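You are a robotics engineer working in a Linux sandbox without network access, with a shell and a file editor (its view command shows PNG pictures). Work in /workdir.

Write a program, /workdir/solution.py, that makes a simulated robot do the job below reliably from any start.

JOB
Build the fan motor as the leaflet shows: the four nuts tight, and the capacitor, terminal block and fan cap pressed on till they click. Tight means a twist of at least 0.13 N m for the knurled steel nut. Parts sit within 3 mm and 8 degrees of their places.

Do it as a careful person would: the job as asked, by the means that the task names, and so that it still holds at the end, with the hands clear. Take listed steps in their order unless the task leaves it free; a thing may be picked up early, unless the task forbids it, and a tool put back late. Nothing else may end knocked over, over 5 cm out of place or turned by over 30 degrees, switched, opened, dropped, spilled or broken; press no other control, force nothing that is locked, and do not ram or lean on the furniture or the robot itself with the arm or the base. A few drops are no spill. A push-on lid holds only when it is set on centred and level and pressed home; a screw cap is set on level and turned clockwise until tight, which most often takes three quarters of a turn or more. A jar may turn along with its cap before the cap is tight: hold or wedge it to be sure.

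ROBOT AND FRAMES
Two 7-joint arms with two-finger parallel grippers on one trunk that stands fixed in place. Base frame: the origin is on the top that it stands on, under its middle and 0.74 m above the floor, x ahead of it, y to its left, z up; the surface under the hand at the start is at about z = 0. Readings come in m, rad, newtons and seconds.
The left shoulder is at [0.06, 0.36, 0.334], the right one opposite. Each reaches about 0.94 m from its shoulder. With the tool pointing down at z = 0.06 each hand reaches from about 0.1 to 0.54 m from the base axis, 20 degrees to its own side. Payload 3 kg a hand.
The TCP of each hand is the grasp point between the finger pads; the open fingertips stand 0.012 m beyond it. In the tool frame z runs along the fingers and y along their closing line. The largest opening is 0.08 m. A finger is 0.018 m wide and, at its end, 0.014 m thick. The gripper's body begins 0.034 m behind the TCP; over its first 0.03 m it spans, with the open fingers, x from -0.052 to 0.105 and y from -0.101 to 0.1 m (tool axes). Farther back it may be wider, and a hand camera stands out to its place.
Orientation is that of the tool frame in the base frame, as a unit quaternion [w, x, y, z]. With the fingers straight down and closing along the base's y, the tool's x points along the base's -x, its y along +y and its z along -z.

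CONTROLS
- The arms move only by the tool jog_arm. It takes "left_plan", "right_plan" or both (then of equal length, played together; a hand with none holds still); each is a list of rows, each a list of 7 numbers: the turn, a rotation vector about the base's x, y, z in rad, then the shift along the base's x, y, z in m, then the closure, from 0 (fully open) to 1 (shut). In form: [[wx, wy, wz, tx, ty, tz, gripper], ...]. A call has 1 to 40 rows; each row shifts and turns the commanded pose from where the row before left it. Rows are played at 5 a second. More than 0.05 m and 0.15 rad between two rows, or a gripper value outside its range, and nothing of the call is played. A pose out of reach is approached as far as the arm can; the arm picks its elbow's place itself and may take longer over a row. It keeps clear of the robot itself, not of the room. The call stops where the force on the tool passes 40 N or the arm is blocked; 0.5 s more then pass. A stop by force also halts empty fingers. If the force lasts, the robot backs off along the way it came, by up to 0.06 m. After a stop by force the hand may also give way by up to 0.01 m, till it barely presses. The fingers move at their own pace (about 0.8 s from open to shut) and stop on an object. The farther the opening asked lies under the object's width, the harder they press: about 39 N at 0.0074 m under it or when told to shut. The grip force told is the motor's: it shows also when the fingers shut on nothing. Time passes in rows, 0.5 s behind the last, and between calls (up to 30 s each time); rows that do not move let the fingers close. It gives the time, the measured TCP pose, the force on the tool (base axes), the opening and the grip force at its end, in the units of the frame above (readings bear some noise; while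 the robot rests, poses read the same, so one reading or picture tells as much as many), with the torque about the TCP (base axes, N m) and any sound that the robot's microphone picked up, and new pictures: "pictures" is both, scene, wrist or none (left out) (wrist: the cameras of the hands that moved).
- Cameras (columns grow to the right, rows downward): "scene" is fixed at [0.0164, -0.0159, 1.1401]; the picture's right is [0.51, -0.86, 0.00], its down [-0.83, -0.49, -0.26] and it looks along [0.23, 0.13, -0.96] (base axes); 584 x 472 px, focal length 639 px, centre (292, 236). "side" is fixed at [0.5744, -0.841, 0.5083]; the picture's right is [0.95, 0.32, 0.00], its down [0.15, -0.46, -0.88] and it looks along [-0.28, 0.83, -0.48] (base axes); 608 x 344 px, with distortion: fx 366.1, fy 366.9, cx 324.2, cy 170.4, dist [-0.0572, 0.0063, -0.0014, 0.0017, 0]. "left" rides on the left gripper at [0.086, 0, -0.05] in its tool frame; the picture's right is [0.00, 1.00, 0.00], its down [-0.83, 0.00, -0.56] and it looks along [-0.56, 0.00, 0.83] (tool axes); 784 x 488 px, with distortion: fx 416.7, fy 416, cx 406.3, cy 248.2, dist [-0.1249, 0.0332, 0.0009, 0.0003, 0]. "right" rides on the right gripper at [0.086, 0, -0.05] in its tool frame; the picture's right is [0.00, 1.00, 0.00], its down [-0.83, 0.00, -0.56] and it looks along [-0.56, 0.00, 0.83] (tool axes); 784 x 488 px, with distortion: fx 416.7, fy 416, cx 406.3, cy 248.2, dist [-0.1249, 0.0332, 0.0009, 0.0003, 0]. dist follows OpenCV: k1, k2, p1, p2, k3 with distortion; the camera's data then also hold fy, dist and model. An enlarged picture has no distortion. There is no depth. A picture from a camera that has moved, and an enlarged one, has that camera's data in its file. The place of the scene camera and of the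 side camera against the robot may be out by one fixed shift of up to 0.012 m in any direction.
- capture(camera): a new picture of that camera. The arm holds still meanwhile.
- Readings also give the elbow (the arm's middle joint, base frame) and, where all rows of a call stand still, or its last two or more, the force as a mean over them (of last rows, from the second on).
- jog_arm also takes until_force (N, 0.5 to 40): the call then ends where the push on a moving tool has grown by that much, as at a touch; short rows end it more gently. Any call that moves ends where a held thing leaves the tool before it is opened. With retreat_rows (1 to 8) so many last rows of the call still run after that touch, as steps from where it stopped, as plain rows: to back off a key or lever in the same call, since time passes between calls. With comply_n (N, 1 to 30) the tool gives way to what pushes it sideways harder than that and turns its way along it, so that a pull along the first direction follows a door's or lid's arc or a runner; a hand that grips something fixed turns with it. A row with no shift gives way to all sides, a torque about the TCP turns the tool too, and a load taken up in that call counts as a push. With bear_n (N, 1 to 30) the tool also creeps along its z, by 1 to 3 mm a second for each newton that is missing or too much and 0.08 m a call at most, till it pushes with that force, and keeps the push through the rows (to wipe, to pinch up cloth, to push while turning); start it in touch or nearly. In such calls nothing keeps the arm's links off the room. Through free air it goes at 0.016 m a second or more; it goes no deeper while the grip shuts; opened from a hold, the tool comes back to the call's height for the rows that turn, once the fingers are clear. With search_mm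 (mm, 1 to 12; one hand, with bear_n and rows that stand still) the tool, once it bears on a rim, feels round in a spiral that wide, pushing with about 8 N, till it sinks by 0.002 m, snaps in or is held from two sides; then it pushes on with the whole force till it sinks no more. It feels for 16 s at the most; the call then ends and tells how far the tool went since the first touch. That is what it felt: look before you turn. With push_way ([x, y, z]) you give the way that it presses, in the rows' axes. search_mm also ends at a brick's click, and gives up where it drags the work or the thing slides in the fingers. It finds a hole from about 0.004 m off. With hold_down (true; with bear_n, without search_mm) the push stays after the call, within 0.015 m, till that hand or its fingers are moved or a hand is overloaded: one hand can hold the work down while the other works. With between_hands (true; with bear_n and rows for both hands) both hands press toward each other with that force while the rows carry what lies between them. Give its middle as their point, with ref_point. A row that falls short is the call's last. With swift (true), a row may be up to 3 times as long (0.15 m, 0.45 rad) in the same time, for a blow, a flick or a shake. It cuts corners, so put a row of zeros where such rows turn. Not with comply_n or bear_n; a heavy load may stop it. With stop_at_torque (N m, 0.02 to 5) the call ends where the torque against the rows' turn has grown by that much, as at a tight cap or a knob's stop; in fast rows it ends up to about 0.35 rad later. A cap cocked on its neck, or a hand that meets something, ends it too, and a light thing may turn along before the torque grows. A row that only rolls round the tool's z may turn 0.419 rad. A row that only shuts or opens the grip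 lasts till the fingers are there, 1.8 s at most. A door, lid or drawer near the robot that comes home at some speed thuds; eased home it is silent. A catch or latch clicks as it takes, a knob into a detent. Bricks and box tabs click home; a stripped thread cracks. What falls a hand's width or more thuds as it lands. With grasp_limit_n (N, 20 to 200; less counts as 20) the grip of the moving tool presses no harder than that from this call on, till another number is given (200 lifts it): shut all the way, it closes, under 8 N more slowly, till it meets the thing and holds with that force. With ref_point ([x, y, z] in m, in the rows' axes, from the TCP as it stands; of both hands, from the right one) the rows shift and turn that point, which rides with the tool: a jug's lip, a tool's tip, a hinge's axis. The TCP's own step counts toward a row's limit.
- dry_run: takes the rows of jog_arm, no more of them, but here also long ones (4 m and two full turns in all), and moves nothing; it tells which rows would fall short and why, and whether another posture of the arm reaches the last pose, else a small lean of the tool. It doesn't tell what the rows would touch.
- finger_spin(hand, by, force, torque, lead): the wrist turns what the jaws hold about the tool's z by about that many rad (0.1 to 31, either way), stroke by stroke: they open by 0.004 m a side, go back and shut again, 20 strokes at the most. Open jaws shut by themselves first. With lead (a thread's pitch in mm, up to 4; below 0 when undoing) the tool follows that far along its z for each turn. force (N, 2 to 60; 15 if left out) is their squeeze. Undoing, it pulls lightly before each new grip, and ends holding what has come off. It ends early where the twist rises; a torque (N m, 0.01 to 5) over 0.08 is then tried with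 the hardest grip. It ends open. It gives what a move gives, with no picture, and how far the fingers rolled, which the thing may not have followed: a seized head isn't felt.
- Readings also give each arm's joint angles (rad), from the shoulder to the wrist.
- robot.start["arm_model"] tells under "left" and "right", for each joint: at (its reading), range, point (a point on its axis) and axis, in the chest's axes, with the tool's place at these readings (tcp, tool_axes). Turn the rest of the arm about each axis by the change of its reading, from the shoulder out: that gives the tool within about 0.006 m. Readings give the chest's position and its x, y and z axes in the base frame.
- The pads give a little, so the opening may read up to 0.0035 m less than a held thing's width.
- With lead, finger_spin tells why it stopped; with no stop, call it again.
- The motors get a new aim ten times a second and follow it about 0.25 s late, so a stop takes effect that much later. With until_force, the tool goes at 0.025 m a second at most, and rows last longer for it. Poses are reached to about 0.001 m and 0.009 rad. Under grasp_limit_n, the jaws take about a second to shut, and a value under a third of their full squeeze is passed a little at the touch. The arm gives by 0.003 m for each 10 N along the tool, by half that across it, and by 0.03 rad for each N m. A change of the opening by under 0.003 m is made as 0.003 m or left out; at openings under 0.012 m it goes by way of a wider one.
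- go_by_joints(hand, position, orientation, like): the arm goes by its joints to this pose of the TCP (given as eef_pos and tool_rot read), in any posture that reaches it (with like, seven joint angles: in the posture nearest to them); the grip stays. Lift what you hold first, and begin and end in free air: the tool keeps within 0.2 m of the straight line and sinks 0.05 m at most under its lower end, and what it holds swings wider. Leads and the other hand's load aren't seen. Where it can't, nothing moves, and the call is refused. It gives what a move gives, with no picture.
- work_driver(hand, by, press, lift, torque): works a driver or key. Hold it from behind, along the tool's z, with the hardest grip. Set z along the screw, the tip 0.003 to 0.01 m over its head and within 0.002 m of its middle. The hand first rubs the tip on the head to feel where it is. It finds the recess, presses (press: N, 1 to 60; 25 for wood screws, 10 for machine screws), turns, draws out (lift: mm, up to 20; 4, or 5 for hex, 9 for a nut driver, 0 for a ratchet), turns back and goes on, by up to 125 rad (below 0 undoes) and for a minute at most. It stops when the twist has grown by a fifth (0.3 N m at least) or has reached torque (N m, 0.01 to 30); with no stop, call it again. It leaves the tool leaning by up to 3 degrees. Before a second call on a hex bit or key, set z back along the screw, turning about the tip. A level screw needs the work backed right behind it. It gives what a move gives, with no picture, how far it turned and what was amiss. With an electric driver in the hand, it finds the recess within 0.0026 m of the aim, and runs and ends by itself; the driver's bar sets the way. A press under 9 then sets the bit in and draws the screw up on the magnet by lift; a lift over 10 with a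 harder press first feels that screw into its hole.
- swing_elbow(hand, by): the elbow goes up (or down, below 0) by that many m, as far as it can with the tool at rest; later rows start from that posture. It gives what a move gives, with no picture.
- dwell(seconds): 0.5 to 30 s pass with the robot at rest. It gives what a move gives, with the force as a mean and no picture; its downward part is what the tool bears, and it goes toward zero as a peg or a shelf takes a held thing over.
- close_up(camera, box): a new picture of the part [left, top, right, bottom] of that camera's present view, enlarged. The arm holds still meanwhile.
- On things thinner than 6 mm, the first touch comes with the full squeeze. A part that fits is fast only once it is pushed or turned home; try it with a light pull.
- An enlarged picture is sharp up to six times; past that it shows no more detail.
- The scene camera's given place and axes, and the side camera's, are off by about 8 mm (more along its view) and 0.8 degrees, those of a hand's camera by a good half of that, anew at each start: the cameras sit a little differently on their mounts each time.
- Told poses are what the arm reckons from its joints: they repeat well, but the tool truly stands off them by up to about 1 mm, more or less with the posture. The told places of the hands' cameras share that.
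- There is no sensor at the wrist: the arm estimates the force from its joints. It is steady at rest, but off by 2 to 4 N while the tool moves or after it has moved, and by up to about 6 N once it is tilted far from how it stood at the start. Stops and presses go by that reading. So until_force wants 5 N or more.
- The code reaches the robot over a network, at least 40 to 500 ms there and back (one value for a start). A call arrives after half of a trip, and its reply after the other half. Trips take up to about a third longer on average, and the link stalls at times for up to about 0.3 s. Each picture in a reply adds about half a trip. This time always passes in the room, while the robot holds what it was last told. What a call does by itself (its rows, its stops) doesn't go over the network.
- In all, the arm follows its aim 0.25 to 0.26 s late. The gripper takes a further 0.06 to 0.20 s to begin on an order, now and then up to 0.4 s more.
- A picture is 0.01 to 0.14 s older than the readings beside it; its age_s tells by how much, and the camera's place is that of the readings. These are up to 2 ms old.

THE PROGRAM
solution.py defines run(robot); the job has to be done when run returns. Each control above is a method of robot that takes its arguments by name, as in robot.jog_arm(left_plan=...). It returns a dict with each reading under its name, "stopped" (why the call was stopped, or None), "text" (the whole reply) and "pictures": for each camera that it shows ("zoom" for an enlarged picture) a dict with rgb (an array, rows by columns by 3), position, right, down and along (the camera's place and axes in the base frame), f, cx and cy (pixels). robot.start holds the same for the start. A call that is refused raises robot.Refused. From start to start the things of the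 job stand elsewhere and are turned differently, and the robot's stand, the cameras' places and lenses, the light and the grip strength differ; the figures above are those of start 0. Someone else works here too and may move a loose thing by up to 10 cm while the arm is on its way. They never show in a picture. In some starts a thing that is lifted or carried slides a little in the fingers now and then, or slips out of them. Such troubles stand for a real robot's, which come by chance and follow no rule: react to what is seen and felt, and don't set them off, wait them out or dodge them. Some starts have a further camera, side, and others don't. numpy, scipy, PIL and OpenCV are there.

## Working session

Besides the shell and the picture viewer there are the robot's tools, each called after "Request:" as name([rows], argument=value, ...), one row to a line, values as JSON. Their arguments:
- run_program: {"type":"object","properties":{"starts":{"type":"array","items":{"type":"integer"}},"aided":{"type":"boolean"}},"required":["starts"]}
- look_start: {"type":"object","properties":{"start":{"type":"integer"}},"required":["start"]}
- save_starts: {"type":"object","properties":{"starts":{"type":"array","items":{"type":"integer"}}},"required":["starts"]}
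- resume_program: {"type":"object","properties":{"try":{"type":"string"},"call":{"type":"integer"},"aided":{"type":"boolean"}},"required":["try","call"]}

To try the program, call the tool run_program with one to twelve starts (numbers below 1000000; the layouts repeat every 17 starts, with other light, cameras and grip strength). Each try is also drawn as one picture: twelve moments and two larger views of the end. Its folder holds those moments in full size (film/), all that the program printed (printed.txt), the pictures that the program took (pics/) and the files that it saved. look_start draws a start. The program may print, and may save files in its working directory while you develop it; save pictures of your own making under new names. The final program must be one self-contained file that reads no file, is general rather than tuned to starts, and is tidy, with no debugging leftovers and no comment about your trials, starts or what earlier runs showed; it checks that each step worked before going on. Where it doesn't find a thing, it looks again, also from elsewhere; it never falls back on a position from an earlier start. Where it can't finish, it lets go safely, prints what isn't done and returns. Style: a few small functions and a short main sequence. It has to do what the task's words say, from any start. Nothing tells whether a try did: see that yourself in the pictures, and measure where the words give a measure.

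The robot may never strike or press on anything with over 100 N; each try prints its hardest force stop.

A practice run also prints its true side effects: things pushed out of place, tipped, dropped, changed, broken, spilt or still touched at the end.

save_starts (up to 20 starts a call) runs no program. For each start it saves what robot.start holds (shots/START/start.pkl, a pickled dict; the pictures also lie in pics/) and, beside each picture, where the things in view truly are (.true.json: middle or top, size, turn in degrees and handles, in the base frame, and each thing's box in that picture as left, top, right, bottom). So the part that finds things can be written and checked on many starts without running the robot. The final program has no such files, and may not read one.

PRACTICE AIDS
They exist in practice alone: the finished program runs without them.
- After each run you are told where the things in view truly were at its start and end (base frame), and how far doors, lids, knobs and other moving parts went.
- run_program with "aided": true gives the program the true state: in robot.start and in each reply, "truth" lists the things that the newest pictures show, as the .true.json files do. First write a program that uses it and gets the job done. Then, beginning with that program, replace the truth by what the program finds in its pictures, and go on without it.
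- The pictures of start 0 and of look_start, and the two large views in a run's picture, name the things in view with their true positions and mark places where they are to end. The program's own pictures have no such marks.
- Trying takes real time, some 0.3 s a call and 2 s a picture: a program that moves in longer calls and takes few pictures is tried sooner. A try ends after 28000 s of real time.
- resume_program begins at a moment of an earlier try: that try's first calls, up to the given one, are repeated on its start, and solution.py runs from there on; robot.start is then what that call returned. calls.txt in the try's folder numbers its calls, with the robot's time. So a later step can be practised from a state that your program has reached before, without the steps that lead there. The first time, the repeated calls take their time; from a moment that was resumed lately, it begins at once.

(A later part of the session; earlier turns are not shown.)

```bash
cd /workdir && wc -l src/*.py && cat src/a_geo.py src/b_solid.py src/c_arm.py
```

```text
  144 src/a_geo.py
  105 src/b_solid.py
  202 src/c_arm.py
  200 src/d_see.py
  105 src/e_parts.py
  149 src/f_cell.py
  224 src/g_find.py
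  457 src/h_work.py
 1586 total
"""Builds the fan motor with two arms and their hand cameras. Lengths are in mm, poses are 4 x 4 matrices."""
import itertools
from dataclasses import dataclass

import cv2
import numpy as np
from scipy.spatial import cKDTree
from scipy.spatial.transform import Rotation

inv = np.linalg.inv
norm = np.linalg.norm
UP = np.array([0.0, 0.0, 1.0])


class Trouble(Exception):
    """A step did not go as planned."""


class OutOfReach(Trouble):
    """An arm has no free way to a pose."""


# ---------------------------------------------------------------- poses

def pose(place=(0, 0, 0), turn=(0, 0, 0)):
    matrix = np.eye(4)
    matrix[:3, :3] = Rotation.from_rotvec(turn).as_matrix()
    matrix[:3, 3] = place
    return matrix


def shift(x=0.0, y=0.0, z=0.0):
    return pose((x, y, z))


def spin(x=0.0, y=0.0, z=0.0):
    return pose(turn=(x, y, z))


def apply(matrix, points):
    return np.asarray(points) @ matrix[:3, :3].T + matrix[:3, 3]


def turn_of(matrix):
    return Rotation.from_matrix(matrix[:3, :3]).as_rotvec()


def wrap(angle):
    return (angle + np.pi) % (2 * np.pi) - np.pi


def yaws(count, first=0.0):
    return [spin(z=first + 2 * np.pi * k / count) for k in range(count)]


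def about(point, turn):
    return shift(*point) @ turn @ shift(*-point)


def swing(way, goal):
    """The shortest turn that takes one direction to another."""
    axis = np.cross(way, goal)
    return pose(turn=axis * np.arctan2(norm(axis), np.dot(way, goal)) / (norm(axis) + 1e-12))


def level(frame, z):
    return shift(*frame[:2, 3], z) @ spin(z=np.arctan2(frame[1, 0], frame[0, 0]))


DOWN = spin(y=np.pi)

# ---------------------------------------------------------------- arm kinematics

SHOULDER = {"left": np.array([60, 360, 334.0]), "right": np.array([60, -360, 334.0])}
SENSE = {"left": np.array([-1, 1, -1, 1, -1, 1, -1]), "right": np.ones(7)}
LIMITS = np.array([[-2.86, -1.72, -2.86, 0.11, -2.86, -0.57, -3.64], [2.86, 1.72, 2.86, 3.03, 2.86, 3.12, 2.07]])
LINKS = np.array([[0, 0, 0], [0, 0, 0], [0, 0, 316], [82.5, 0, 0], [-82.5, 0, 384], [0, 0, 0], [-88, 0, 207]])


def turns(axis, angles):
    return Rotation.from_rotvec(np.outer(angles, np.eye(3)[axis])).as_matrix()


def link_frames(side, joints):
    """Origin and axes of each link for many postures; the last link is the tool."""
    angles = np.atleast_2d(joints) * SENSE[side]
    place, axes, frames = SHOULDER[side], np.eye(3), []
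    for i, link in enumerate(LINKS):
        place = place + axes @ link + np.zeros((len(angles), 3))
        axes = axes @ turns(1 if i % 2 else 2, angles[:, i])
        frames.append((place, axes))
    return frames


def limit_margin(joints):
    return np.minimum(joints - LIMITS[0], LIMITS[1] - joints).min(axis=-1)


def postures(side, tool, step=0.04):
    """All postures that reach a tool pose, sampled along the last joint."""
    q7 = np.tile(np.arange(*LIMITS[:, 6], step), 2) * SENSE[side][6]
    branch = np.repeat([1, -1], len(q7) // 2)
    wrist_axes = tool[:3, :3] @ turns(2, -q7)
    back = np.einsum("nji,nj->ni", wrist_axes, SHOULDER[side] - tool[:3, 3] + wrist_axes @ LINKS[6])
    upper, lower = np.hypot(82.5, 316), np.hypot(82.5, 384)
    with np.errstate(invalid="ignore"):
        q4 = np.arccos(((back ** 2).sum(1) - upper ** 2 - lower ** 2) / (2 * upper * lower))
        q4 += np.arctan2(82.5, 316) + np.arctan2(82.5, 384)
        across = 82.5 - 82.5 * np.cos(q4) + 316 * np.sin(q4)
        along = -384 - 82.5 * np.sin(q4) - 316 * np.cos(q4)
        q6 = np.arctan2(-back[:, 0], back[:, 2]) + branch * np.arccos(along / np.hypot(back[:, 0], back[:, 2]))
    q6 = wrap(q6 - 1.3) + 1.3
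    q5 = np.arctan2(-back[:, 1] / across, (np.cos(q6) * back[:, 0] + np.sin(q6) * back[:, 2]) / across)
    tail, wrist_axes = np.c_[q4, q5, q6, q7][np.isfinite(q5)], wrist_axes[np.isfinite(q5)]
    if not len(tail):
        return np.zeros((0, 7))
    r = wrist_axes @ turns(1, -tail[:, 2]) @ turns(2, -tail[:, 1]) @ turns(1, -tail[:, 0])
    found = [np.c_[np.arctan2(s * r[:, 1, 2], s * r[:, 0, 2]), s * np.arccos(r[:, 2, 2].clip(-1, 1)),
                   np.arctan2(s * r[:, 2, 1], -s * r[:, 2, 0]), tail] for s in (1, -1)]
    joints = np.vstack(found) * SENSE[side]
    return joints[limit_margin(joints) > 0]


def follow(side, joints, tool):
    """The postures that many postures turn into when the tool is jogged to a nearby pose."""
    for _ in range(4):
        frames = link_frames(side, joints)
        tip, axes = frames[-1]
        hinges = [turned[:, :, 1 if i % 2 else 2] * SENSE[side][i] for i, (_, turned) in enumerate(frames)]
        rates = np.stack([np.c_[np.cross(hinge, tip - place) / 300, hinge]
                          for hinge, (place, _) in zip(hinges, frames)], axis=-1)
        twist = Rotation.from_matrix(tool[:3, :3] @ axes.transpose(0, 2, 1)).as_rotvec()
        error = np.c_[(tool[:3, 3] - tip) / 300, twist]
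        joints = joints + (np.linalg.pinv(rates, 1e-3) @ error[..., None])[..., 0]
    return joints, norm(error, axis=1) < 0.003


def between(start, goal, pace, turn_pace=0.12):
    """Evenly spaced poses after start up to goal."""
    step, turn = goal[:3, 3] - start[:3, 3], turn_of(goal @ inv(start))
    count = int(max(1, np.ceil(norm(step) / pace), np.ceil(norm(turn) / turn_pace)))
    origin = shift(*-start[:3, 3]) @ start
    return [pose(start[:3, 3] + step * k / count, turn * k / count) @ origin for k in range(1, count + 1)]


# ---------------------------------------------------------------- solids

def spaced(low, high, step):
    return np.linspace(low, high, int(np.ceil((high - low) / step)) + 1)


def slab(start, way, low, high):
    """The stretch of start + t * way that lies between low and high."""
    with np.errstate(divide="ignore", invalid="ignore"):
        first, second = (low - start) / way, (high - start) / way
    return np.fmin(first, second), np.fmax(first, second)


class Box:
    def __init__(self, x, y, z):
        self.low, self.high = np.array([x, y, z], float).T
        self.corners = np.array(list(itertools.product(x, y, z)), float)

    def cloud(self, step):
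        grid = np.stack(np.meshgrid(*[spaced(*ends, step) for ends in zip(self.low, self.high)]), -1).reshape(-1, 3)
        return grid[((grid == self.low) | (grid == self.high)).any(axis=1)]

    def gap(self, points):
        beyond = np.maximum(self.low - points, points - self.high)
        return norm(np.maximum(beyond, 0), axis=-1) + np.minimum(beyond.max(axis=-1), 0)

    def hides(self, points, eye):
        enter, leave = slab(points, eye - points, self.low + 0.3, self.high - 0.3)
        return np.maximum(enter.max(axis=1), 0) < np.minimum(leave.min(axis=1), 1)


class Tube:
    def __init__(self, z, outer, inner=0.0, at=(0, 0)):
        self.z, self.outer, self.inner, self.at = z, outer, inner, np.array(at, float)

    def cloud(self, step):
        rims = [(self.outer, z) for z in spaced(*self.z, step)]
        rims += [(r, z) for r in spaced(self.inner, self.outer, step)[:-1] for z in self.z]
        return np.array([(*self.at + r * np.array([np.cos(a), np.sin(a)]), z) for r, z in rims
                         for a in spaced(0, 2 * np.pi, min(1.0, step / max(r, 1)))[1:]])

    def hides(self, points, eye):
        start, way = points[:, :2] - self.at, (eye - points)[:, :2]
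        enter, leave = slab(points[:, 2], eye[2] - points[:, 2], self.z[0] + 0.3, self.z[1] - 0.3)
        square = (way ** 2).sum(axis=1) + 1e-9
        nearest = -(start * way).sum(axis=1) / square
        half = np.sqrt(np.maximum(nearest ** 2 - ((start ** 2).sum(axis=1) - (self.outer - 0.3) ** 2) / square, 0))
        enter, leave = np.maximum(enter, nearest - half).clip(0, 1), np.minimum(leave, nearest + half).clip(0, 1)
        widest = np.maximum(*[norm(start + t[:, None] * way, axis=1) for t in (enter, leave)])
        return (enter < leave) & (widest > (self.inner + 0.3 if self.inner else -1))


def cloud_of(solids, step):
    return np.vstack([solid.cloud(step) for solid in solids])


def fingers(opening):
    """The fingers in the tool frame."""
    spans = [((-9, 9), 14.2, (-3, 12)), ((-10, 10), 20, (-11, -3)), ((-10.5, 10.5), 26, (-34, -11))]
    return [Box(x, sorted([s * opening / 2, s * (opening / 2 + thick)]), z) for x, thick, z in spans for s in (1, -1)]


HAND = [Box((-22, 22), (-102, 102), (-50, -34)), Box((-26, 26), (-104, 104), (-72, -50)),
        Box((-32, 32), (-104, 104), (-127, -72)), Box((-52, -20), (-17, 17), (-82, -44)),
        Box((67, 92), (-13, 13), (-84, -47)), Box((92, 106), (-13, 13), (-84, -53)), Box((20, 70), (-6, 6), (-100, -65))]

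# Balls that cover the arm: link, place in that link (of the right arm; the left one is its mirror image), radius.
BALLS = np.array(
    [(0, 0, 0, z, 62) for z in (-170, -110)] + [(0, 0, y, 0, 60) for y in (-75, 0, 75)]
    + [(1, 0, 0, z, 62) for z in (110, 180, 250)] + [(3, 0, y, 0, 58) for y in (-58, 0, 58)]
    + [(3, -82, 0, z, 58) for z in (70, 160)]
    + [(4, 0, 50, -180, 44), (4, 0, 85, -120, 34), (4, 0, 92, -65, 36), (4, 0, 80, 0, 52), (4, 0, 5, 0, 54)]
    + [(5, -88, 0, z, 50) for z in (-32, 15, 65)]
    + [(6, 0, y, -66, 40) for y in (-72, -36, 0, 36, 72)] + [(6, 80, 0, -56, 32)]
    + [(6, 0, y, -8, 22) for y in (-42, 0, 42)], float)
TRUNK_BALLS, WRIST_BALLS, HAND_BALLS = slice(0, 5), slice(14, None), slice(21, None)


def ball_places(side, joints):
    frames = link_frames(side, joints)
    mirror = [1, SENSE[side][0], 1]
    return np.stack([frames[int(link)][0] + frames[int(link)][1] @ np.multiply(place, mirror)
                     for link, *place, _ in BALLS], axis=1)


def ball_gaps(places, radii, other_places, other_radii):
    return (norm(places[:, :, None] - other_places[:, None], axis=-1) - radii[:, None] - other_radii).min(axis=(1, 2))


def room_cloud(leaflet=None):
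    """The robot's stand and the room, which is laid out round the leaflet; the tightest case while that is unknown."""
    frames = [shift(470, y) for y in (-120, 0, 120)] if leaflet is None else [level(leaflet, 0)]
    x, left, right = frames[0][0, 3], frames[0][1, 3] + 610, frames[-1][1, 3] - 660
    stand = [Tube((0, 60), 58), Box((-82, 85), (-32, 32), (88, 117))]
    stand += [Tube((z, z + 100), 28, at=(-0.16 * (z - 60), 0)) for z in range(60, 800, 100)]
    stand += [Tube((0, 140), 92, at=(x0, y0)) for x0 in (52, -5) for y0 in (360, -360)]
    walls = [Box((x + 180, x + 180), (right - 300, left), (0, 800)), Box((-400, x + 180), (left, left), (0, 800)),
             Box((-400, x - 200), (right, right), (0, 800)), Box((x - 60, x + 180), (right, left), (585, 620)),
             Box((x + 10, x + 180), (right, left), (555, 555)),
             Box((-400, x - 90), (max(left - 90, 445), left), (435, 480))]
    board = np.array([(0.58 * z - 8, y, z) for z in spaced(0, 280, 7) for y in spaced(-218, 218, 7)])
    cloth = Box((0, 180), (-520, -240), (0, 140)).cloud(8)
    return np.vstack([cloud_of(stand, 8), cloud_of(walls, 25)] + [apply(f, np.vstack([board, cloth])) for f in frames])


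# ---------------------------------------------------------------- moving the arms

FULL_OPENING = 80
MOUNT = shift(86, 0, -50) @ spin(y=np.radians(-34)) @ spin(z=np.pi / 2)


class Arm:
    """One arm with its gripper and its camera."""

    def __init__(self, cell, side, reply):
        self.cell, self.side = cell, side
        self.opening, self.load, self.heard = FULL_OPENING, None, ""
        self.take_readings(reply)
        self.lens, self.parked = reply["pictures"][side], self.joints
        mount = inv(self.tool) @ camera_pose(self.lens)
        self.told_mount = MOUNT if abs(mount - MOUNT).max() < 2 else mount
        self.mount_error, self.calibrated = np.eye(4), False

    def take_readings(self, reply):
        place, turn, self.joints, gap = (np.array(reply[f"{self.side}_{name}"], float)
                                         for name in ("eef_pos", "tool_rot", "joint angles", "finger_gap"))
        self.tool, self.gap = pose(1000 * place, Rotation.from_quat(np.roll(turn, -1)).as_rotvec()), 1000 * gap

    def command(self, control, **arguments):
        reply = getattr(self.cell.robot, control)(**arguments)
        self.take_readings(reply)
        self.heard += str(reply.get("heard", ""))
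        if self.load and self.gap < 3:
            self.cell.lose(self.unload())
            raise Trouble("a part slipped out of the fingers")
        return reply

    def unload(self):
        part, self.load = self.load, None
        part.frame, part.in_hand = self.tool @ part.in_hand, None
        return part

    @property
    def other(self):
        return next(arm for arm in self.cell.arms if arm is not self)

    def jog(self, steps, **options):
        """Plays (turn, shift) steps and tells why the call was stopped, if it was."""
        rows = [[*map(float, turn), *map(float, np.divide(step, 1000)), 1 - self.opening / FULL_OPENING]
                for turn, step in steps]
        return self.command("jog_arm", **{f"{self.side}_plan": rows}, **options)["stopped"]

    def stay(self, rows=1, **options):
        return self.jog([((0, 0, 0), (0, 0, 0))] * rows, **options)

    def slide(self, *goals, pace, **options):
        """Moves straight from pose to pose, pace mm a row."""
        tools = [self.tool]
        for goal in goals:
            tools += between(tools[-1], goal, pace)
        steps = [(turn_of(b @ inv(a)), b[:3, 3] - a[:3, 3]) for a, b in zip(tools, tools[1:])]
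        for first in range(0, len(steps), 40):
            stopped = self.jog(steps[first:first + 40], **options)
            if stopped:
                return stopped
        return None

    def distance(self, goal):
        return norm(self.tool[:3, 3] - goal[:3, 3])

    def move(self, goal, pace=30):
        """Moves straight to a pose through free air."""
        for _ in range(2):
            stopped = self.slide(goal, pace=pace)
            if stopped:
                raise Trouble(stopped)
            if self.distance(goal) < 4:
                return
        raise Trouble(f"the {self.side} hand fell short")

    def grip(self, opening, **options):
        self.opening = float(np.clip(opening, 0, FULL_OPENING))
        self.stay(**options)

    def clearance(self, joints, obstacles, whole_hand):
        """How far postures keep from the obstacles, from the other arm and from the arm's own trunk."""
        places, radii = ball_places(self.side, joints), BALLS[:, 4]
        moving = slice(TRUNK_BALLS.stop, None if whole_hand else HAND_BALLS.start)
        gaps = [(obstacles.query(places[:, moving], distance_upper_bound=120)[0] - radii[moving]).min(axis=1),
                (places[:, moving, 2] - radii[moving]).min(axis=1) - 6,
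                ball_gaps(places, radii, ball_places(self.other.side, self.other.parked), radii) - 10,
                ball_gaps(places[:, WRIST_BALLS], radii[WRIST_BALLS], places[:, TRUNK_BALLS], radii[TRUNK_BALLS])]
        if whole_hand and self.load:
            tip, axes = link_frames(self.side, joints)[-1]
            load = tip[:, None] + apply(self.load.in_hand, self.load.shape.hull) @ axes.transpose(0, 2, 1)
            gaps += [obstacles.query(load, distance_upper_bound=60)[0].min(axis=1), load[..., 2].min(axis=1)]
        return np.min(gaps, axis=0)

    def way_is_free(self, start, goal, obstacles):
        joints = np.linspace(start, goal, int(abs(goal - start).max() / 0.06) + 3)
        heights = link_frames(self.side, joints)[-1][0][:, 2]
        if heights.min() < min(heights[0], heights[-1], 180) - 20:
            return False
        gaps = self.clearance(joints, obstacles, True)
        return bool(gaps.min() >= min(25, gaps[0] - 2, gaps[-1] - 2))

    def vias(self, goal, obstacles):
        """Free postures scattered round the way to the goal, half of them drawn towards an upright one."""
        random, upright = np.random.default_rng(0), np.array([-0.2, 0, 2.55, 0, 0.8])
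        vias = self.joints + random.uniform(-0.1, 1.1, (1600, 1)) * (goal - self.joints)
        vias[::2, 1:6] += random.uniform(0.4, 1, (800, 1)) * (upright - vias[::2, 1:6])
        vias += random.normal(size=(1600, 7)) * random.uniform(0.05, 0.6, (1600, 1))
        vias = vias[(limit_margin(vias) > 0.1) & (link_frames(self.side, vias)[-1][0][:, 2] > 150)]
        vias = vias[self.clearance(vias, obstacles, True) > 30][:250]
        return sorted(vias, key=lambda via: norm(via - self.joints) + norm(via - goal))

    def route(self, goal, obstacles):
        """Postures that lead to the goal by straight lines of the joints; trees of ways grow from both ends."""
        if self.way_is_free(self.joints, goal, obstacles):
            return [goal]
        trees = [[self.joints]], [[goal]]
        for via in self.vias(goal, obstacles):
            for tree in trees:
                near = tree[:1] + sorted(tree[1:], key=lambda way: norm(way[-1] - via))[:2]
                tree += itertools.islice((way + [via] for way in near if self.way_is_free(way[-1], via, obstacles)), 1)
            forth, back = trees[0][-1], trees[1][-1]
            if forth[-1] is back[-1]:
                return forth[1:] + back[-2::-1]
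        return None

    def travel(self, start, goal):
        """Goes from posture to posture in hops that are short enough to be taken straight."""
        length = norm((goal - start) * [1, 1, 1, 1, 1.8, 1, 0.4])
        if length < 1.3:
            tip, axes = link_frames(self.side, goal)[-1]
            turn = np.roll(Rotation.from_matrix(axes[0]).as_quat(), 1)
            try:
                stopped = self.command("go_by_joints", hand=self.side, position=(tip[0] / 1000).tolist(),
                                       orientation=turn.tolist(), like=goal.tolist())["stopped"]
            except self.cell.robot.Refused as refusal:
                stopped = length < 0.2 and str(refusal)
            if stopped:
                raise Trouble(stopped)
            if stopped is None:
                return
        self.travel(start, (start + goal) / 2)
        self.travel((start + goal) / 2, goal)

    def strain(self, joints):
        """Low for an upright, relaxed posture."""
        elbow = link_frames(self.side, joints)[3][0]
        return (0.5 * abs(joints[:, 2]) + 0.5 * abs(joints[:, 4]) + (660 - elbow[:, 2]) / 500
                + 4 * np.maximum(0.3 - limit_margin(joints), 0))

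    def postures_for(self, path, obstacles):
        """Postures at a path's first pose from which all of it can be jogged, and their strain."""
        first = postures(self.side, path[0], 0.02)
        first = first[limit_margin(first) > 0.09]
        if len(first):
            first = first[np.argsort(self.strain(first))[:48:2]]
            first = first[self.clearance(first, obstacles, True) > 10]
        joints, worst = first, np.zeros(len(first))
        for tool in [path[0]] + [tool for a, b in zip(path, path[1:]) for tool in between(a, b, 40, 0.3)]:
            if not len(joints):
                break
            joints, reached = follow(self.side, joints, tool)
            good = reached & (limit_margin(joints) > 0.03) & (self.clearance(joints, obstacles, False) > 8)
            first, joints, worst = first[good], joints[good], np.maximum(worst, self.strain(joints))[good]
        return first, worst

    def plans(self, choices, obstacles):
        """From (cost, path) choices, the (cost, path, posture) plans that the arm can carry out, best first."""
        found = []
        for cost, path in sorted(choices, key=lambda choice: choice[0]):
            if len(found) >= 4 and cost + 0.3 > min(plan[0] for plan in found):
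                break
            first, strain = self.postures_for(path, obstacles)
            if len(first):
                costs = cost + strain + 0.1 * norm(first - self.joints, axis=1)
                found.append((costs.min(), path, first[costs.argmin()]))
        return sorted(found, key=lambda plan: plan[0])

    def reach(self, choices):
        """Goes to the first pose of the best path that can be had, and returns that path."""
        obstacles = cKDTree(self.cell.obstacles())
        for _, path, joints in self.plans(choices, obstacles)[:8]:
            route = self.route(joints, obstacles)
            if route:
                for start, goal in zip([self.joints, *route], route):
                    self.travel(start, goal)
                return path
        raise OutOfReach(f"out of the {self.side} arm's reach")

    def rest(self):
        """Makes room for the other arm."""
        outward = -SENSE[self.side][0]
        choices = [(2 * (0.9 - bearing), [shift(*SHOULDER[self.side][:2]) @ spin(z=outward * bearing)
                                          @ shift(310, 0, 250) @ DOWN]) for bearing in spaced(0, 0.9, 0.15)]
        self.reach(choices)
        self.parked = self.joints


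def camera_pose(data):
    axes = np.c_[data["right"], data["down"], data["along"]]
    return pose(np.array(data["position"]) * 1000, Rotation.from_matrix(axes).as_rotvec())
```

```bash
cd /workdir && cat src/h_work.py
```

```text
# ---------------------------------------------------------------- picking up and setting down

LEANS = (0.35, -0.35, -0.52, 0.6, 0.8)   # of the hand round its closing line; above 0 the camera rises
TIPPING = -0.52                          # the lean with which a lying part is taken to be stood up


def hand_room(tool, opening, cloud):
    """How far the hand keeps from a cloud of points; 0 if it reaches into the table."""
    boxes, points = fingers(opening) + HAND, apply(inv(tool), cloud)
    if min(apply(tool, box.corners)[:, 2].min() for box in boxes) < 0.5:
        return 0
    points = points[(abs(points - [25, 0, -55]) < [110, 135, 100]).all(axis=1)]
    return min(box.gap(points).min(initial=30) for box in boxes)


def approaches(arm, tools, opening, cloud, rise):
    """(cost, [top, above, tool]) paths to (cost, tool pose) choices; the roomier and the higher, the cheaper."""
    choices, obstacles = [], cKDTree(cloud)
    for cost, tool in tools:
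        joints = postures(arm.side, tool, 0.06)
        if not len(joints) or arm.clearance(joints, obstacles, False).max() < 8:
            continue
        near, above = cloud[obstacles.query_ball_point(tool[:3, 3], 230)], shift(z=rise) @ tool
        room = min(hand_room(shift(z=share * rise) @ tool, opening(tool), near) for share in (0, 0.3, 1))
        sight = np.linspace(apply(above, MOUNT[:3, 3]), tool[:3, 3], 15)[:-3]
        cost += 2 * (obstacles.query(sight)[0].min() < 9)
        outward = (tool[:3, 3] - SHOULDER[arm.side]) * [1, 1, 0]
        back = tool[:3, 2] / tool[2, 2] if tool[2, 2] < -0.64 else UP
        for z, out in itertools.product((210, 175, 140, 115), (0, 50)):
            top = shift(*out * outward / norm(outward) + max(z - above[2, 3], 0) * back) @ above
            if room > 0.5 and z > above[2, 3] - 20:
                choices.append((cost + 6 / room + (210 - z) / 70 + out / 80, [top, above, tool]))
    return choices


def nearest(tools, tool):
    return min(tools, key=lambda other: norm(turn_of(other @ inv(tool))) + norm((other - tool)[:3, 3]) / 200)


def straight(tool):
    return about(tool[:3, 3], swing(tool[:3, 2], -UP)) @ tool


def leaning(tool, lean):
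    """A straight grip made to lean, the lower corners of the fingertips taking the place of their middles."""
    return tool @ shift(z=12) @ spin(y=lean) @ shift(9 * np.sign(lean), 0, -12)


def side_grip(part, along, lean):
    """A tool pose on a part that does not stand, the camera being on the side of one of the part's directions."""
    along = part.frame[:3, :3] @ along
    across = np.cross(UP, along) / norm(np.cross(UP, along))
    frame = shift(*part.middle)
    frame[:3, :3] = np.c_[along, across, np.cross(along, across)]
    points = apply(inv(frame), part.cloud)
    low, high = points.min(axis=0), points.max(axis=0)
    place = max(high[0] - 11, low[0] + 17) if lean == TIPPING else -8 * lean
    return frame @ shift(place, 0, max(max(low[2], -frame[2, 3]) + 17, high[2] - 18)) @ spin(y=-lean) @ spin(x=np.pi)


def grips(part):
    """The (cost, tool pose) of the ways to take a part."""
    if part.frame[2, 2] > 0.7:
        tools = [part.frame @ shift(z=part.kind.grip) @ facing @ DOWN for facing in part.kind.facings]
        return [(0, tool) for tool in tools] + [(2.5 + 2 * abs(lean), leaning(tool, lean))
                                                for tool in tools[::1 + len(tools) // 24] for lean in LEANS]
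    upward = part.face(part.frame[2, :3])
    first = UP if not upward[2] else np.array([1.0, 0, 0])
    sides = [first, -first, np.cross(first, upward), np.cross(upward, first)]
    return [(0 if lean == TIPPING and (side is first or upward[2]) else 6 + 2 * abs(lean) + (rank > 1),
             side_grip(part, side, lean)) for rank, side in enumerate(sides) for lean in (0, *LEANS)]


def width_at(part, in_hand):
    points = apply(in_hand, part.shape.cloud)
    return 2 * abs(points[(abs(points[:, 0]) < 10) & (points[:, 2] < 11.5), 1]).max(initial=0)


def opening_for(part, tool):
    return min(width_at(part, inv(tool) @ part.frame) + 16, FULL_OPENING)


def pick_choices(arm, part):
    tools, cloud = grips(part), arm.cell.obstacles(but=part)
    rise = 60 + max(part.cloud[:, 2].max() - tools[0][1][2, 3], 0)
    return approaches(arm, tools, lambda tool: opening_for(part, tool), cloud, rise)


def refine(arm, part, pictures, reach):
    """Fits a part's pose to the earlier pictures and a new one."""
    pictures.append(look(arm, part.middle, part.shape.radius + reach))
    frame, score = locate(part.shape, [part.frame], pictures, reach, (1.5, 1.5, 1.5, 0.06, 0.06, 0.06))
    if score > 0.3:
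        part.frame = frame
    elif pictures[-1].clear_share(part.shape, part.frame) > 0.5:
        raise Trouble(f"the {part.name} is not where it was")
    if part.frame[2, 2] > np.cos(0.03):
        part.stand(UP)


def aim(arm, tools, planned, opening, part):
    """Of some tool poses the one that was planned for, provided that it is still near that and has room."""
    tool = nearest(tools, planned)
    if norm(turn_of(tool @ inv(planned))) > 0.25 or hand_room(tool, opening, arm.cell.obstacles(part)) <= 0:
        raise Trouble(f"the {part.name} needs another approach")
    return tool


def close_on(arm, part):
    """Grips a part; the fingers centre it and turn it square to their pads."""
    in_hand = inv(arm.tool) @ part.frame
    across, middle = in_hand[:3, :3] @ part.face(in_hand[1, :3]), apply(in_hand, part.shape.middle)
    in_hand = shift(y=-middle[1]) @ about(middle, swing(across, (0, 1, 0))) @ in_hand
    arm.grip(0, grasp_limit_n=40)
    if abs(arm.gap + 1 - width_at(part, in_hand)) > 4:
        raise Trouble(f"the fingers missed the {part.name}")
    part.upward = UP if part.frame[2, 2] > -0.7 else part.face(np.cross(UP, arm.tool[:3, 1]) @ part.frame[:3, :3])
    part.in_hand, part.attempts, arm.load = in_hand, 0, part


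def pick(arm, part, path):
    top, above, planned = path
    rise, pictures = above[2, 3] - planned[2, 3], [look(arm, part.middle, part.shape.radius + 15)]
    if not recognise(part, pictures[0]):
        arm.cell.lose(part)
        raise Trouble(f"the {part.name} is gone from its place")
    arm.opening = opening_for(part, planned)
    arm.move(shift(z=rise) @ aim(arm, [tool for _, tool in grips(part)], planned, arm.opening, part))
    refine(arm, part, pictures, 5)
    tool = aim(arm, [tool for _, tool in grips(part)], planned, arm.opening, part)
    if arm.slide(shift(z=rise - 15) @ tool, tool, pace=5, until_force=8):
        arm.slide(shift(z=1.5) @ arm.tool, pace=2)
    if arm.distance(tool) > 8:
        raise Trouble(f"the fingers met something on the way to the {part.name}")
    refine(arm, part, pictures, 3)
    close_on(arm, part)
    arm.move(shift(z=rise) @ tool, 10)
    arm.move(top)


def check_load(arm):
    """Looks at the part in the hand, and takes note if it has slid."""
    part = arm.load
    picture = look(arm, apply(arm.tool @ part.in_hand, part.shape.middle), part.shape.radius + 8)
    for swings in ([0], spaced(-1.2, 1.2, 0.08)):
        frames = [arm.tool @ spin(y=swing) @ part.in_hand for swing in swings]
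        frame, score = locate(part.shape, frames, [picture], 10, (1.5, 1.5, 1.5, 0.04, 0.04, 0.04))
        if score > 0.5:
            break
    if score < 0.35:
        raise Trouble(f"the {part.name} is not seen in the hand")
    seen = inv(arm.tool) @ frame
    if norm(apply(seen - part.in_hand, [(0, 0, 0), (0, 0, part.shape.height)]), axis=1).max() > 1.5:
        part.in_hand = seen
    part.in_hand[1, 3] = seen[1, 3]


def free_spots(cell):
    """A few flat places with room round them, near the middle of the table."""
    room = cKDTree(cell.obstacles()).query(cell.flat)[0]
    costs = norm(cell.flat - [240, -20, 3], axis=1) / 100 - np.minimum(room, 110) / 40
    spots = []
    for place in cell.flat[np.argsort(costs)]:
        if all(norm(place - other) > 70 for other in spots):
            spots.append(place)
    return spots[:4]


def resting_tools(part, place, upward):
    """The (cost, tool pose) with which a held part rests on a place, one of its directions up or nearly so."""
    up, tools = part.in_hand[:3, :3] @ upward, []
    tilt = np.arctan2(up[0], -up[2])
    slacks = (0, 0.1, 0.2) if part.shape.height < 25 and tilt > 0.6 else (0,)
    for slack, yaw in itertools.product(slacks if abs(up[1]) < 0.3 else (), yaws(12)):
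        tool = shift(*place[:2]) @ yaw @ spin(y=slack - tilt) @ spin(x=np.pi)
        tools.append((2 * slack, shift(z=-apply(tool @ part.in_hand, part.shape.cloud)[:, 2].min()) @ tool))
    return tools


def next_grip_cost(part, tool, upward, cloud):
    """High where a part that is set down lying leaves the hand no room to stand it up."""
    if upward[2]:
        return 0
    tipping = side_grip(Part(part.name, shift(z=1) @ tool @ part.in_hand), UP, TIPPING)
    return 15 / max(hand_room(tipping, 45, cloud), 1)


def set_down(arm):
    """Puts the load on a free spot: stood up if the hand can tilt that far, else the way it was taken."""
    cell, part = arm.cell, arm.load
    cloud, spots = cell.obstacles(), free_spots(cell)
    for upward in (part.upward, part.face(part.frame[2, :3])):
        tools = [(cost + rank / 2 + next_grip_cost(part, tool, upward, cloud), tool)
                 for rank, place in enumerate(spots) for cost, tool in resting_tools(part, place, upward)]
        choices = approaches(arm, tools, lambda tool: arm.gap + 16, cloud, 50)
        if arm.plans(choices, cKDTree(cloud)):
            break
    top, above, planned = arm.reach(choices)
    arm.move(above)
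    check_load(arm)
    tool = aim(arm, [tool for _, tool in resting_tools(part, planned[:3, 3], upward)], planned, arm.gap, part)
    arm.move(shift(z=12) @ tool, 15)
    arm.slide(shift(z=-2) @ tool, pace=1, until_force=6)
    arm.unload().stand(upward)
    arm.grip(arm.gap + 16)
    arm.move(above, 10)
    arm.opening = FULL_OPENING
    arm.move(top)


def withdraw(arm):
    """Gets the hand back up into free air, letting go of what is stuck."""
    for attempt in range(4):
        try:
            if attempt == 2 and arm.load and arm.distance(arm.cell.base.frame) < 160:
                arm.unload()
            if not arm.load:
                arm.grip(max(arm.gap + 6, arm.opening))
            if arm.tool[2, 3] > 165 or not arm.slide(shift(z=170 - arm.tool[2, 3]) @ arm.tool, pace=5, until_force=12):
                break
        except Trouble:
            continue
    if not arm.load:
        arm.grip(FULL_OPENING)


# ---------------------------------------------------------------- fitting

def seated(cell, step, in_hand):
    """The tool poses at which the hand stops with a part."""
    seat = cell.base.frame @ shift(z=step.short) @ step.seat
    return [seat @ turn @ inv(in_hand) for turn in yaws(KINDS[step.name].symmetry or 24)]


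def seat_choices(arm, step, part, in_hand):
    tools = [(0, tool) for tool in seated(arm.cell, step, in_hand)]
    opening = width_at(part, in_hand) + 3
    return approaches(arm, tools, lambda tool: opening, arm.cell.obstacles(part), step.entry + 15)


def check_base(arm, pictures):
    """Fits the base's pose to the earlier pictures and a new one."""
    base = arm.cell.base
    pictures.append(look(arm, base.middle - 20 * UP, 85))
    frame, score = locate(base.shape, [level(base.frame, 0)], pictures, 6, (1, 1, 0.4, 0.002, 0.002, 0.01))
    if score < 0.2 and len(pictures) == 1:
        arm.cell.lose(base)
        raise Trouble("the base has been moved")
    arm.cell.move_base(frame)


def lower(arm, step, tool):
    """Lowers the load into its place, feeling for the opening where it catches."""
    def to_go():
        return arm.tool[2, 3] - tool[2, 3]

    arm.slide(shift(z=step.entry + 1) @ tool, shift(z=-1) @ tool, pace=2, until_force=7)
    for _ in range(4):
        stuck_at = max(step.slack, to_go() - 2)
        if to_go() > step.slack:
            arm.stay(3, bear_n=8, push_way=[0, 0, -1])
        if to_go() > stuck_at:
            arm.stay(2, bear_n=10, search_mm=3, push_way=[0, 0, -1])
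        if not step.slack < to_go() <= stuck_at:
            break
        arm.slide(shift(z=-to_go() - 1) @ arm.tool, pace=2, until_force=7)
    if to_go() > step.slack:
        raise Trouble(f"the {step.name} does not go in")


def let_go(arm, step, play=4):
    part, seat = arm.unload(), arm.cell.base.frame @ step.seat
    part.frame, part.built = seat @ spin(z=np.arctan2(*(inv(seat) @ part.frame)[1::-1, 0])), True
    arm.cell.done.append(step)
    arm.grip(arm.gap + play)


def press(arm, step):
    """Presses harder and harder till the part clicks."""
    for force in (12, 17, 22, 27, 30, None):
        if "snap" in arm.heard or "click" in arm.heard:
            return let_go(arm, step)
        if force:
            arm.stay(5, bear_n=force)
    raise Trouble(f"the {step.name} did not click")


def spin_down(arm, least):
    """Spins a nut till it has stopped twice, after a least turn; the hardest grip gives it the last twist."""
    rolled, stops = 0, 0
    while rolled < least + 24 and stops < 2:
        reply = arm.command("finger_spin", hand=arm.side, by=min(16, least + 25 - rolled), force=35, torque=0.17, lead=0.8)
        rolled += max(abs(reply["fingers rolled"]), 1)
        stops = stops + 1 if reply["stopped"] and rolled > least else 0
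    arm.command("finger_spin", hand=arm.side, by=2, force=60, torque=0.3)


def screw(arm, step):
    """Lets go of a nut on its stud, sets the hand straight over it and spins it down."""
    place = apply(arm.tool @ arm.load.in_hand, arm.load.kind.grip * UP)
    tool = shift(*place - arm.tool[:3, 3]) @ straight(arm.tool)
    let_go(arm, step, 8)
    if arm.distance(tool) > 1.2 or arm.tool[2, 2] > -np.cos(0.03):
        arm.slide(shift(z=3) @ tool, tool, pace=2)
    spin_down(arm, 34)


def proud(arm, part):
    """How far a built part is seen to stand over its place, its tilt counted in."""
    picture = look(arm, part.middle + 4 * UP, part.shape.radius + 10)
    doubt = (0.4, 0.4, 3, 0.04, 0.04, 0.04)
    frame, score = max((fit(part.shape, shift(z=z) @ part.frame, [picture], doubt, (12, 8, 5, 3, 2, 2))
                        for z in range(0, 13, 2)), key=lambda trial: trial[1])
    change = inv(part.frame) @ frame
    return (score > 0.5) * (change[2, 3] + 15 * np.hypot(*change[:2, 2]))


def mend(arm, part, height):
    """Spins a nut on, or pushes another part home with the fingertips, if it stands proud by so much."""
    over = shift(*part.frame[:3, 3] - arm.tool[:3, 3]) @ straight(arm.tool)
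    above = shift(z=arm.tool[2, 3] - over[2, 3]) @ over
    arm.move(above)
    if part.name == "nut":
        arm.slide(shift(z=part.kind.grip + height) @ over, pace=5, until_force=8)
        spin_down(arm, 7 * height)
    else:
        arm.grip(9)
        arm.slide(shift(z=part.shape.height + 11) @ over, pace=2, until_force=7)
        arm.stay(2, bear_n=10, search_mm=2)
    arm.move(above, 10)


def install(arm, step):
    cell, part, pictures = arm.cell, arm.load, []
    part.attempts += 1
    top, _, planned = arm.reach(seat_choices(arm, step, part, part.in_hand))
    for last in (False, True):
        check_load(arm)
        check_base(arm, pictures)
        tool = aim(arm, seated(cell, step, part.in_hand), planned, arm.gap, part)
        if not last:
            arm.move(shift(z=step.entry + 8) @ tool)
    arm.heard = ""
    lower(arm, step, tool)
    step.finish(arm, step)
    arm.move(shift(z=max(part.shape.height - part.kind.grip, 0) + 45) @ arm.tool, 10)
    for _ in range(2):
        height = proud(arm, part)
        if height < 2.2:
            break
        mend(arm, part, height)
    arm.opening = FULL_OPENING
    arm.move(shift(z=max(top[2, 3] - arm.tool[2, 3], 10)) @ arm.tool)


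def take_part(cell, step):
    """Picks up a part for a step with the arm for which picking and fitting are easiest."""
    options, obstacles = [], cKDTree(cell.obstacles())
    loose = [part for part in cell.named(step.name) if not part.built]
    for arm in cell.arms:
        in_hand = inv(shift(z=loose[0].kind.grip) @ loose[0].kind.facings[0] @ DOWN)
        fitting = [plan[0] for plan in arm.plans(seat_choices(arm, step, loose[0], in_hand), obstacles)] + [8]
        for part in loose:
            choices = pick_choices(arm, part)
            cost = (part.frame[2, 2] > 0.7) * fitting[0] + 0.4 * (arm is not cell.at_work)
            options += [(cost + plan[0], arm, part, choices) for plan in arm.plans(choices, obstacles)[:1]]
    for _, arm, part, choices in sorted(options, key=lambda option: option[0]):
        try:
            cell.call_on(arm)
            path = arm.reach(choices)
        except OutOfReach:
            continue
        return pick(arm, part, path)
    raise Trouble(f"the {step.name} is out of reach")


def advance(cell, step):
    """Takes a part, and fits it if it is held well for that; else sets it down to be taken anew."""
    if not cell.at_work.load:
        take_part(cell, step)
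    arm, part = cell.at_work, cell.at_work.load
    if (-part.in_hand[2, 2] > np.cos(0.85 if step.finish is let_go else 0.2) and part.attempts < 3
            and arm.plans(seat_choices(arm, step, part, part.in_hand), cKDTree(cell.obstacles()))):
        install(arm, step)
    else:
        set_down(arm)


def build(cell, step):
    """Carries out one step, with new attempts where something goes amiss."""
    reason = f"the {step.name} could not be brought to its place"
    for _ in range(14):
        while cell.lost:
            find_again(cell, cell.lost.pop(0))
        try:
            advance(cell, step)
        except (Trouble, cell.robot.Refused) as trouble:
            reason = str(trouble)
            withdraw(cell.at_work)
        if step in cell.done:
            return
    raise Trouble(reason)


def stand_clear(cell):
    arm = cell.at_work or cell.arms[0]
    for action in [set_down] * bool(arm.load) + [withdraw, Arm.rest]:
        try:
            action(arm)
        except (Trouble, cell.robot.Refused) as trouble:
            print(f"While standing clear: {trouble}.")


# ---------------------------------------------------------------- the job

@dataclass(eq=False)
class Step:
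    name: str
    place: tuple               # of the part's bottom on the base
    entry: float               # how far over the hand's stop the part is still free
    finish: object = let_go
    short: float = 0           # how far short of the place the hand stops
    slack: float = 1.5         # how much higher it may stop, the finish doing the rest
    yaw: float = 0

    @property
    def seat(self):
        return shift(*self.place) @ spin(z=self.yaw)


STEPS = [
    Step("bearing", (*AXIS, 17), 7.5, short=8.5),
    Step("stator", (*AXIS, 18), 20),
    Step("rotor", (*AXIS, 15), 48),
    *[Step("sleeve", (*stud, 12), 70) for stud in STUDS],
    Step("shield", (*AXIS, 68), 50, yaw=np.pi / 4),
    Step("bearing", (*AXIS, 79), 35.5, short=3.5),
    *[Step("nut", (*stud, 73), 5, screw, short=5) for stud in STUDS],
    Step("block", (*HEADER, 14.8), 8, press, slack=5),
    Step("capacitor", (*SOCKET, 12), 12.5, press, slack=9),
    Step("fan", (*AXIS, 94), 25),
    Step("cap", (*AXIS, 109.5), 9, press, slack=4),
]


def run(robot):
    cell = Cell(robot)
    try:
        survey(cell)
        for step in STEPS:
            build(cell, step)
        print("The fan motor is built.")
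    except (Trouble, robot.Refused) as trouble:
        print(f"Stopped: {trouble}. Not fitted: {', '.join(step.name for step in STEPS if step not in cell.done)}.")
    stand_clear(cell)
```

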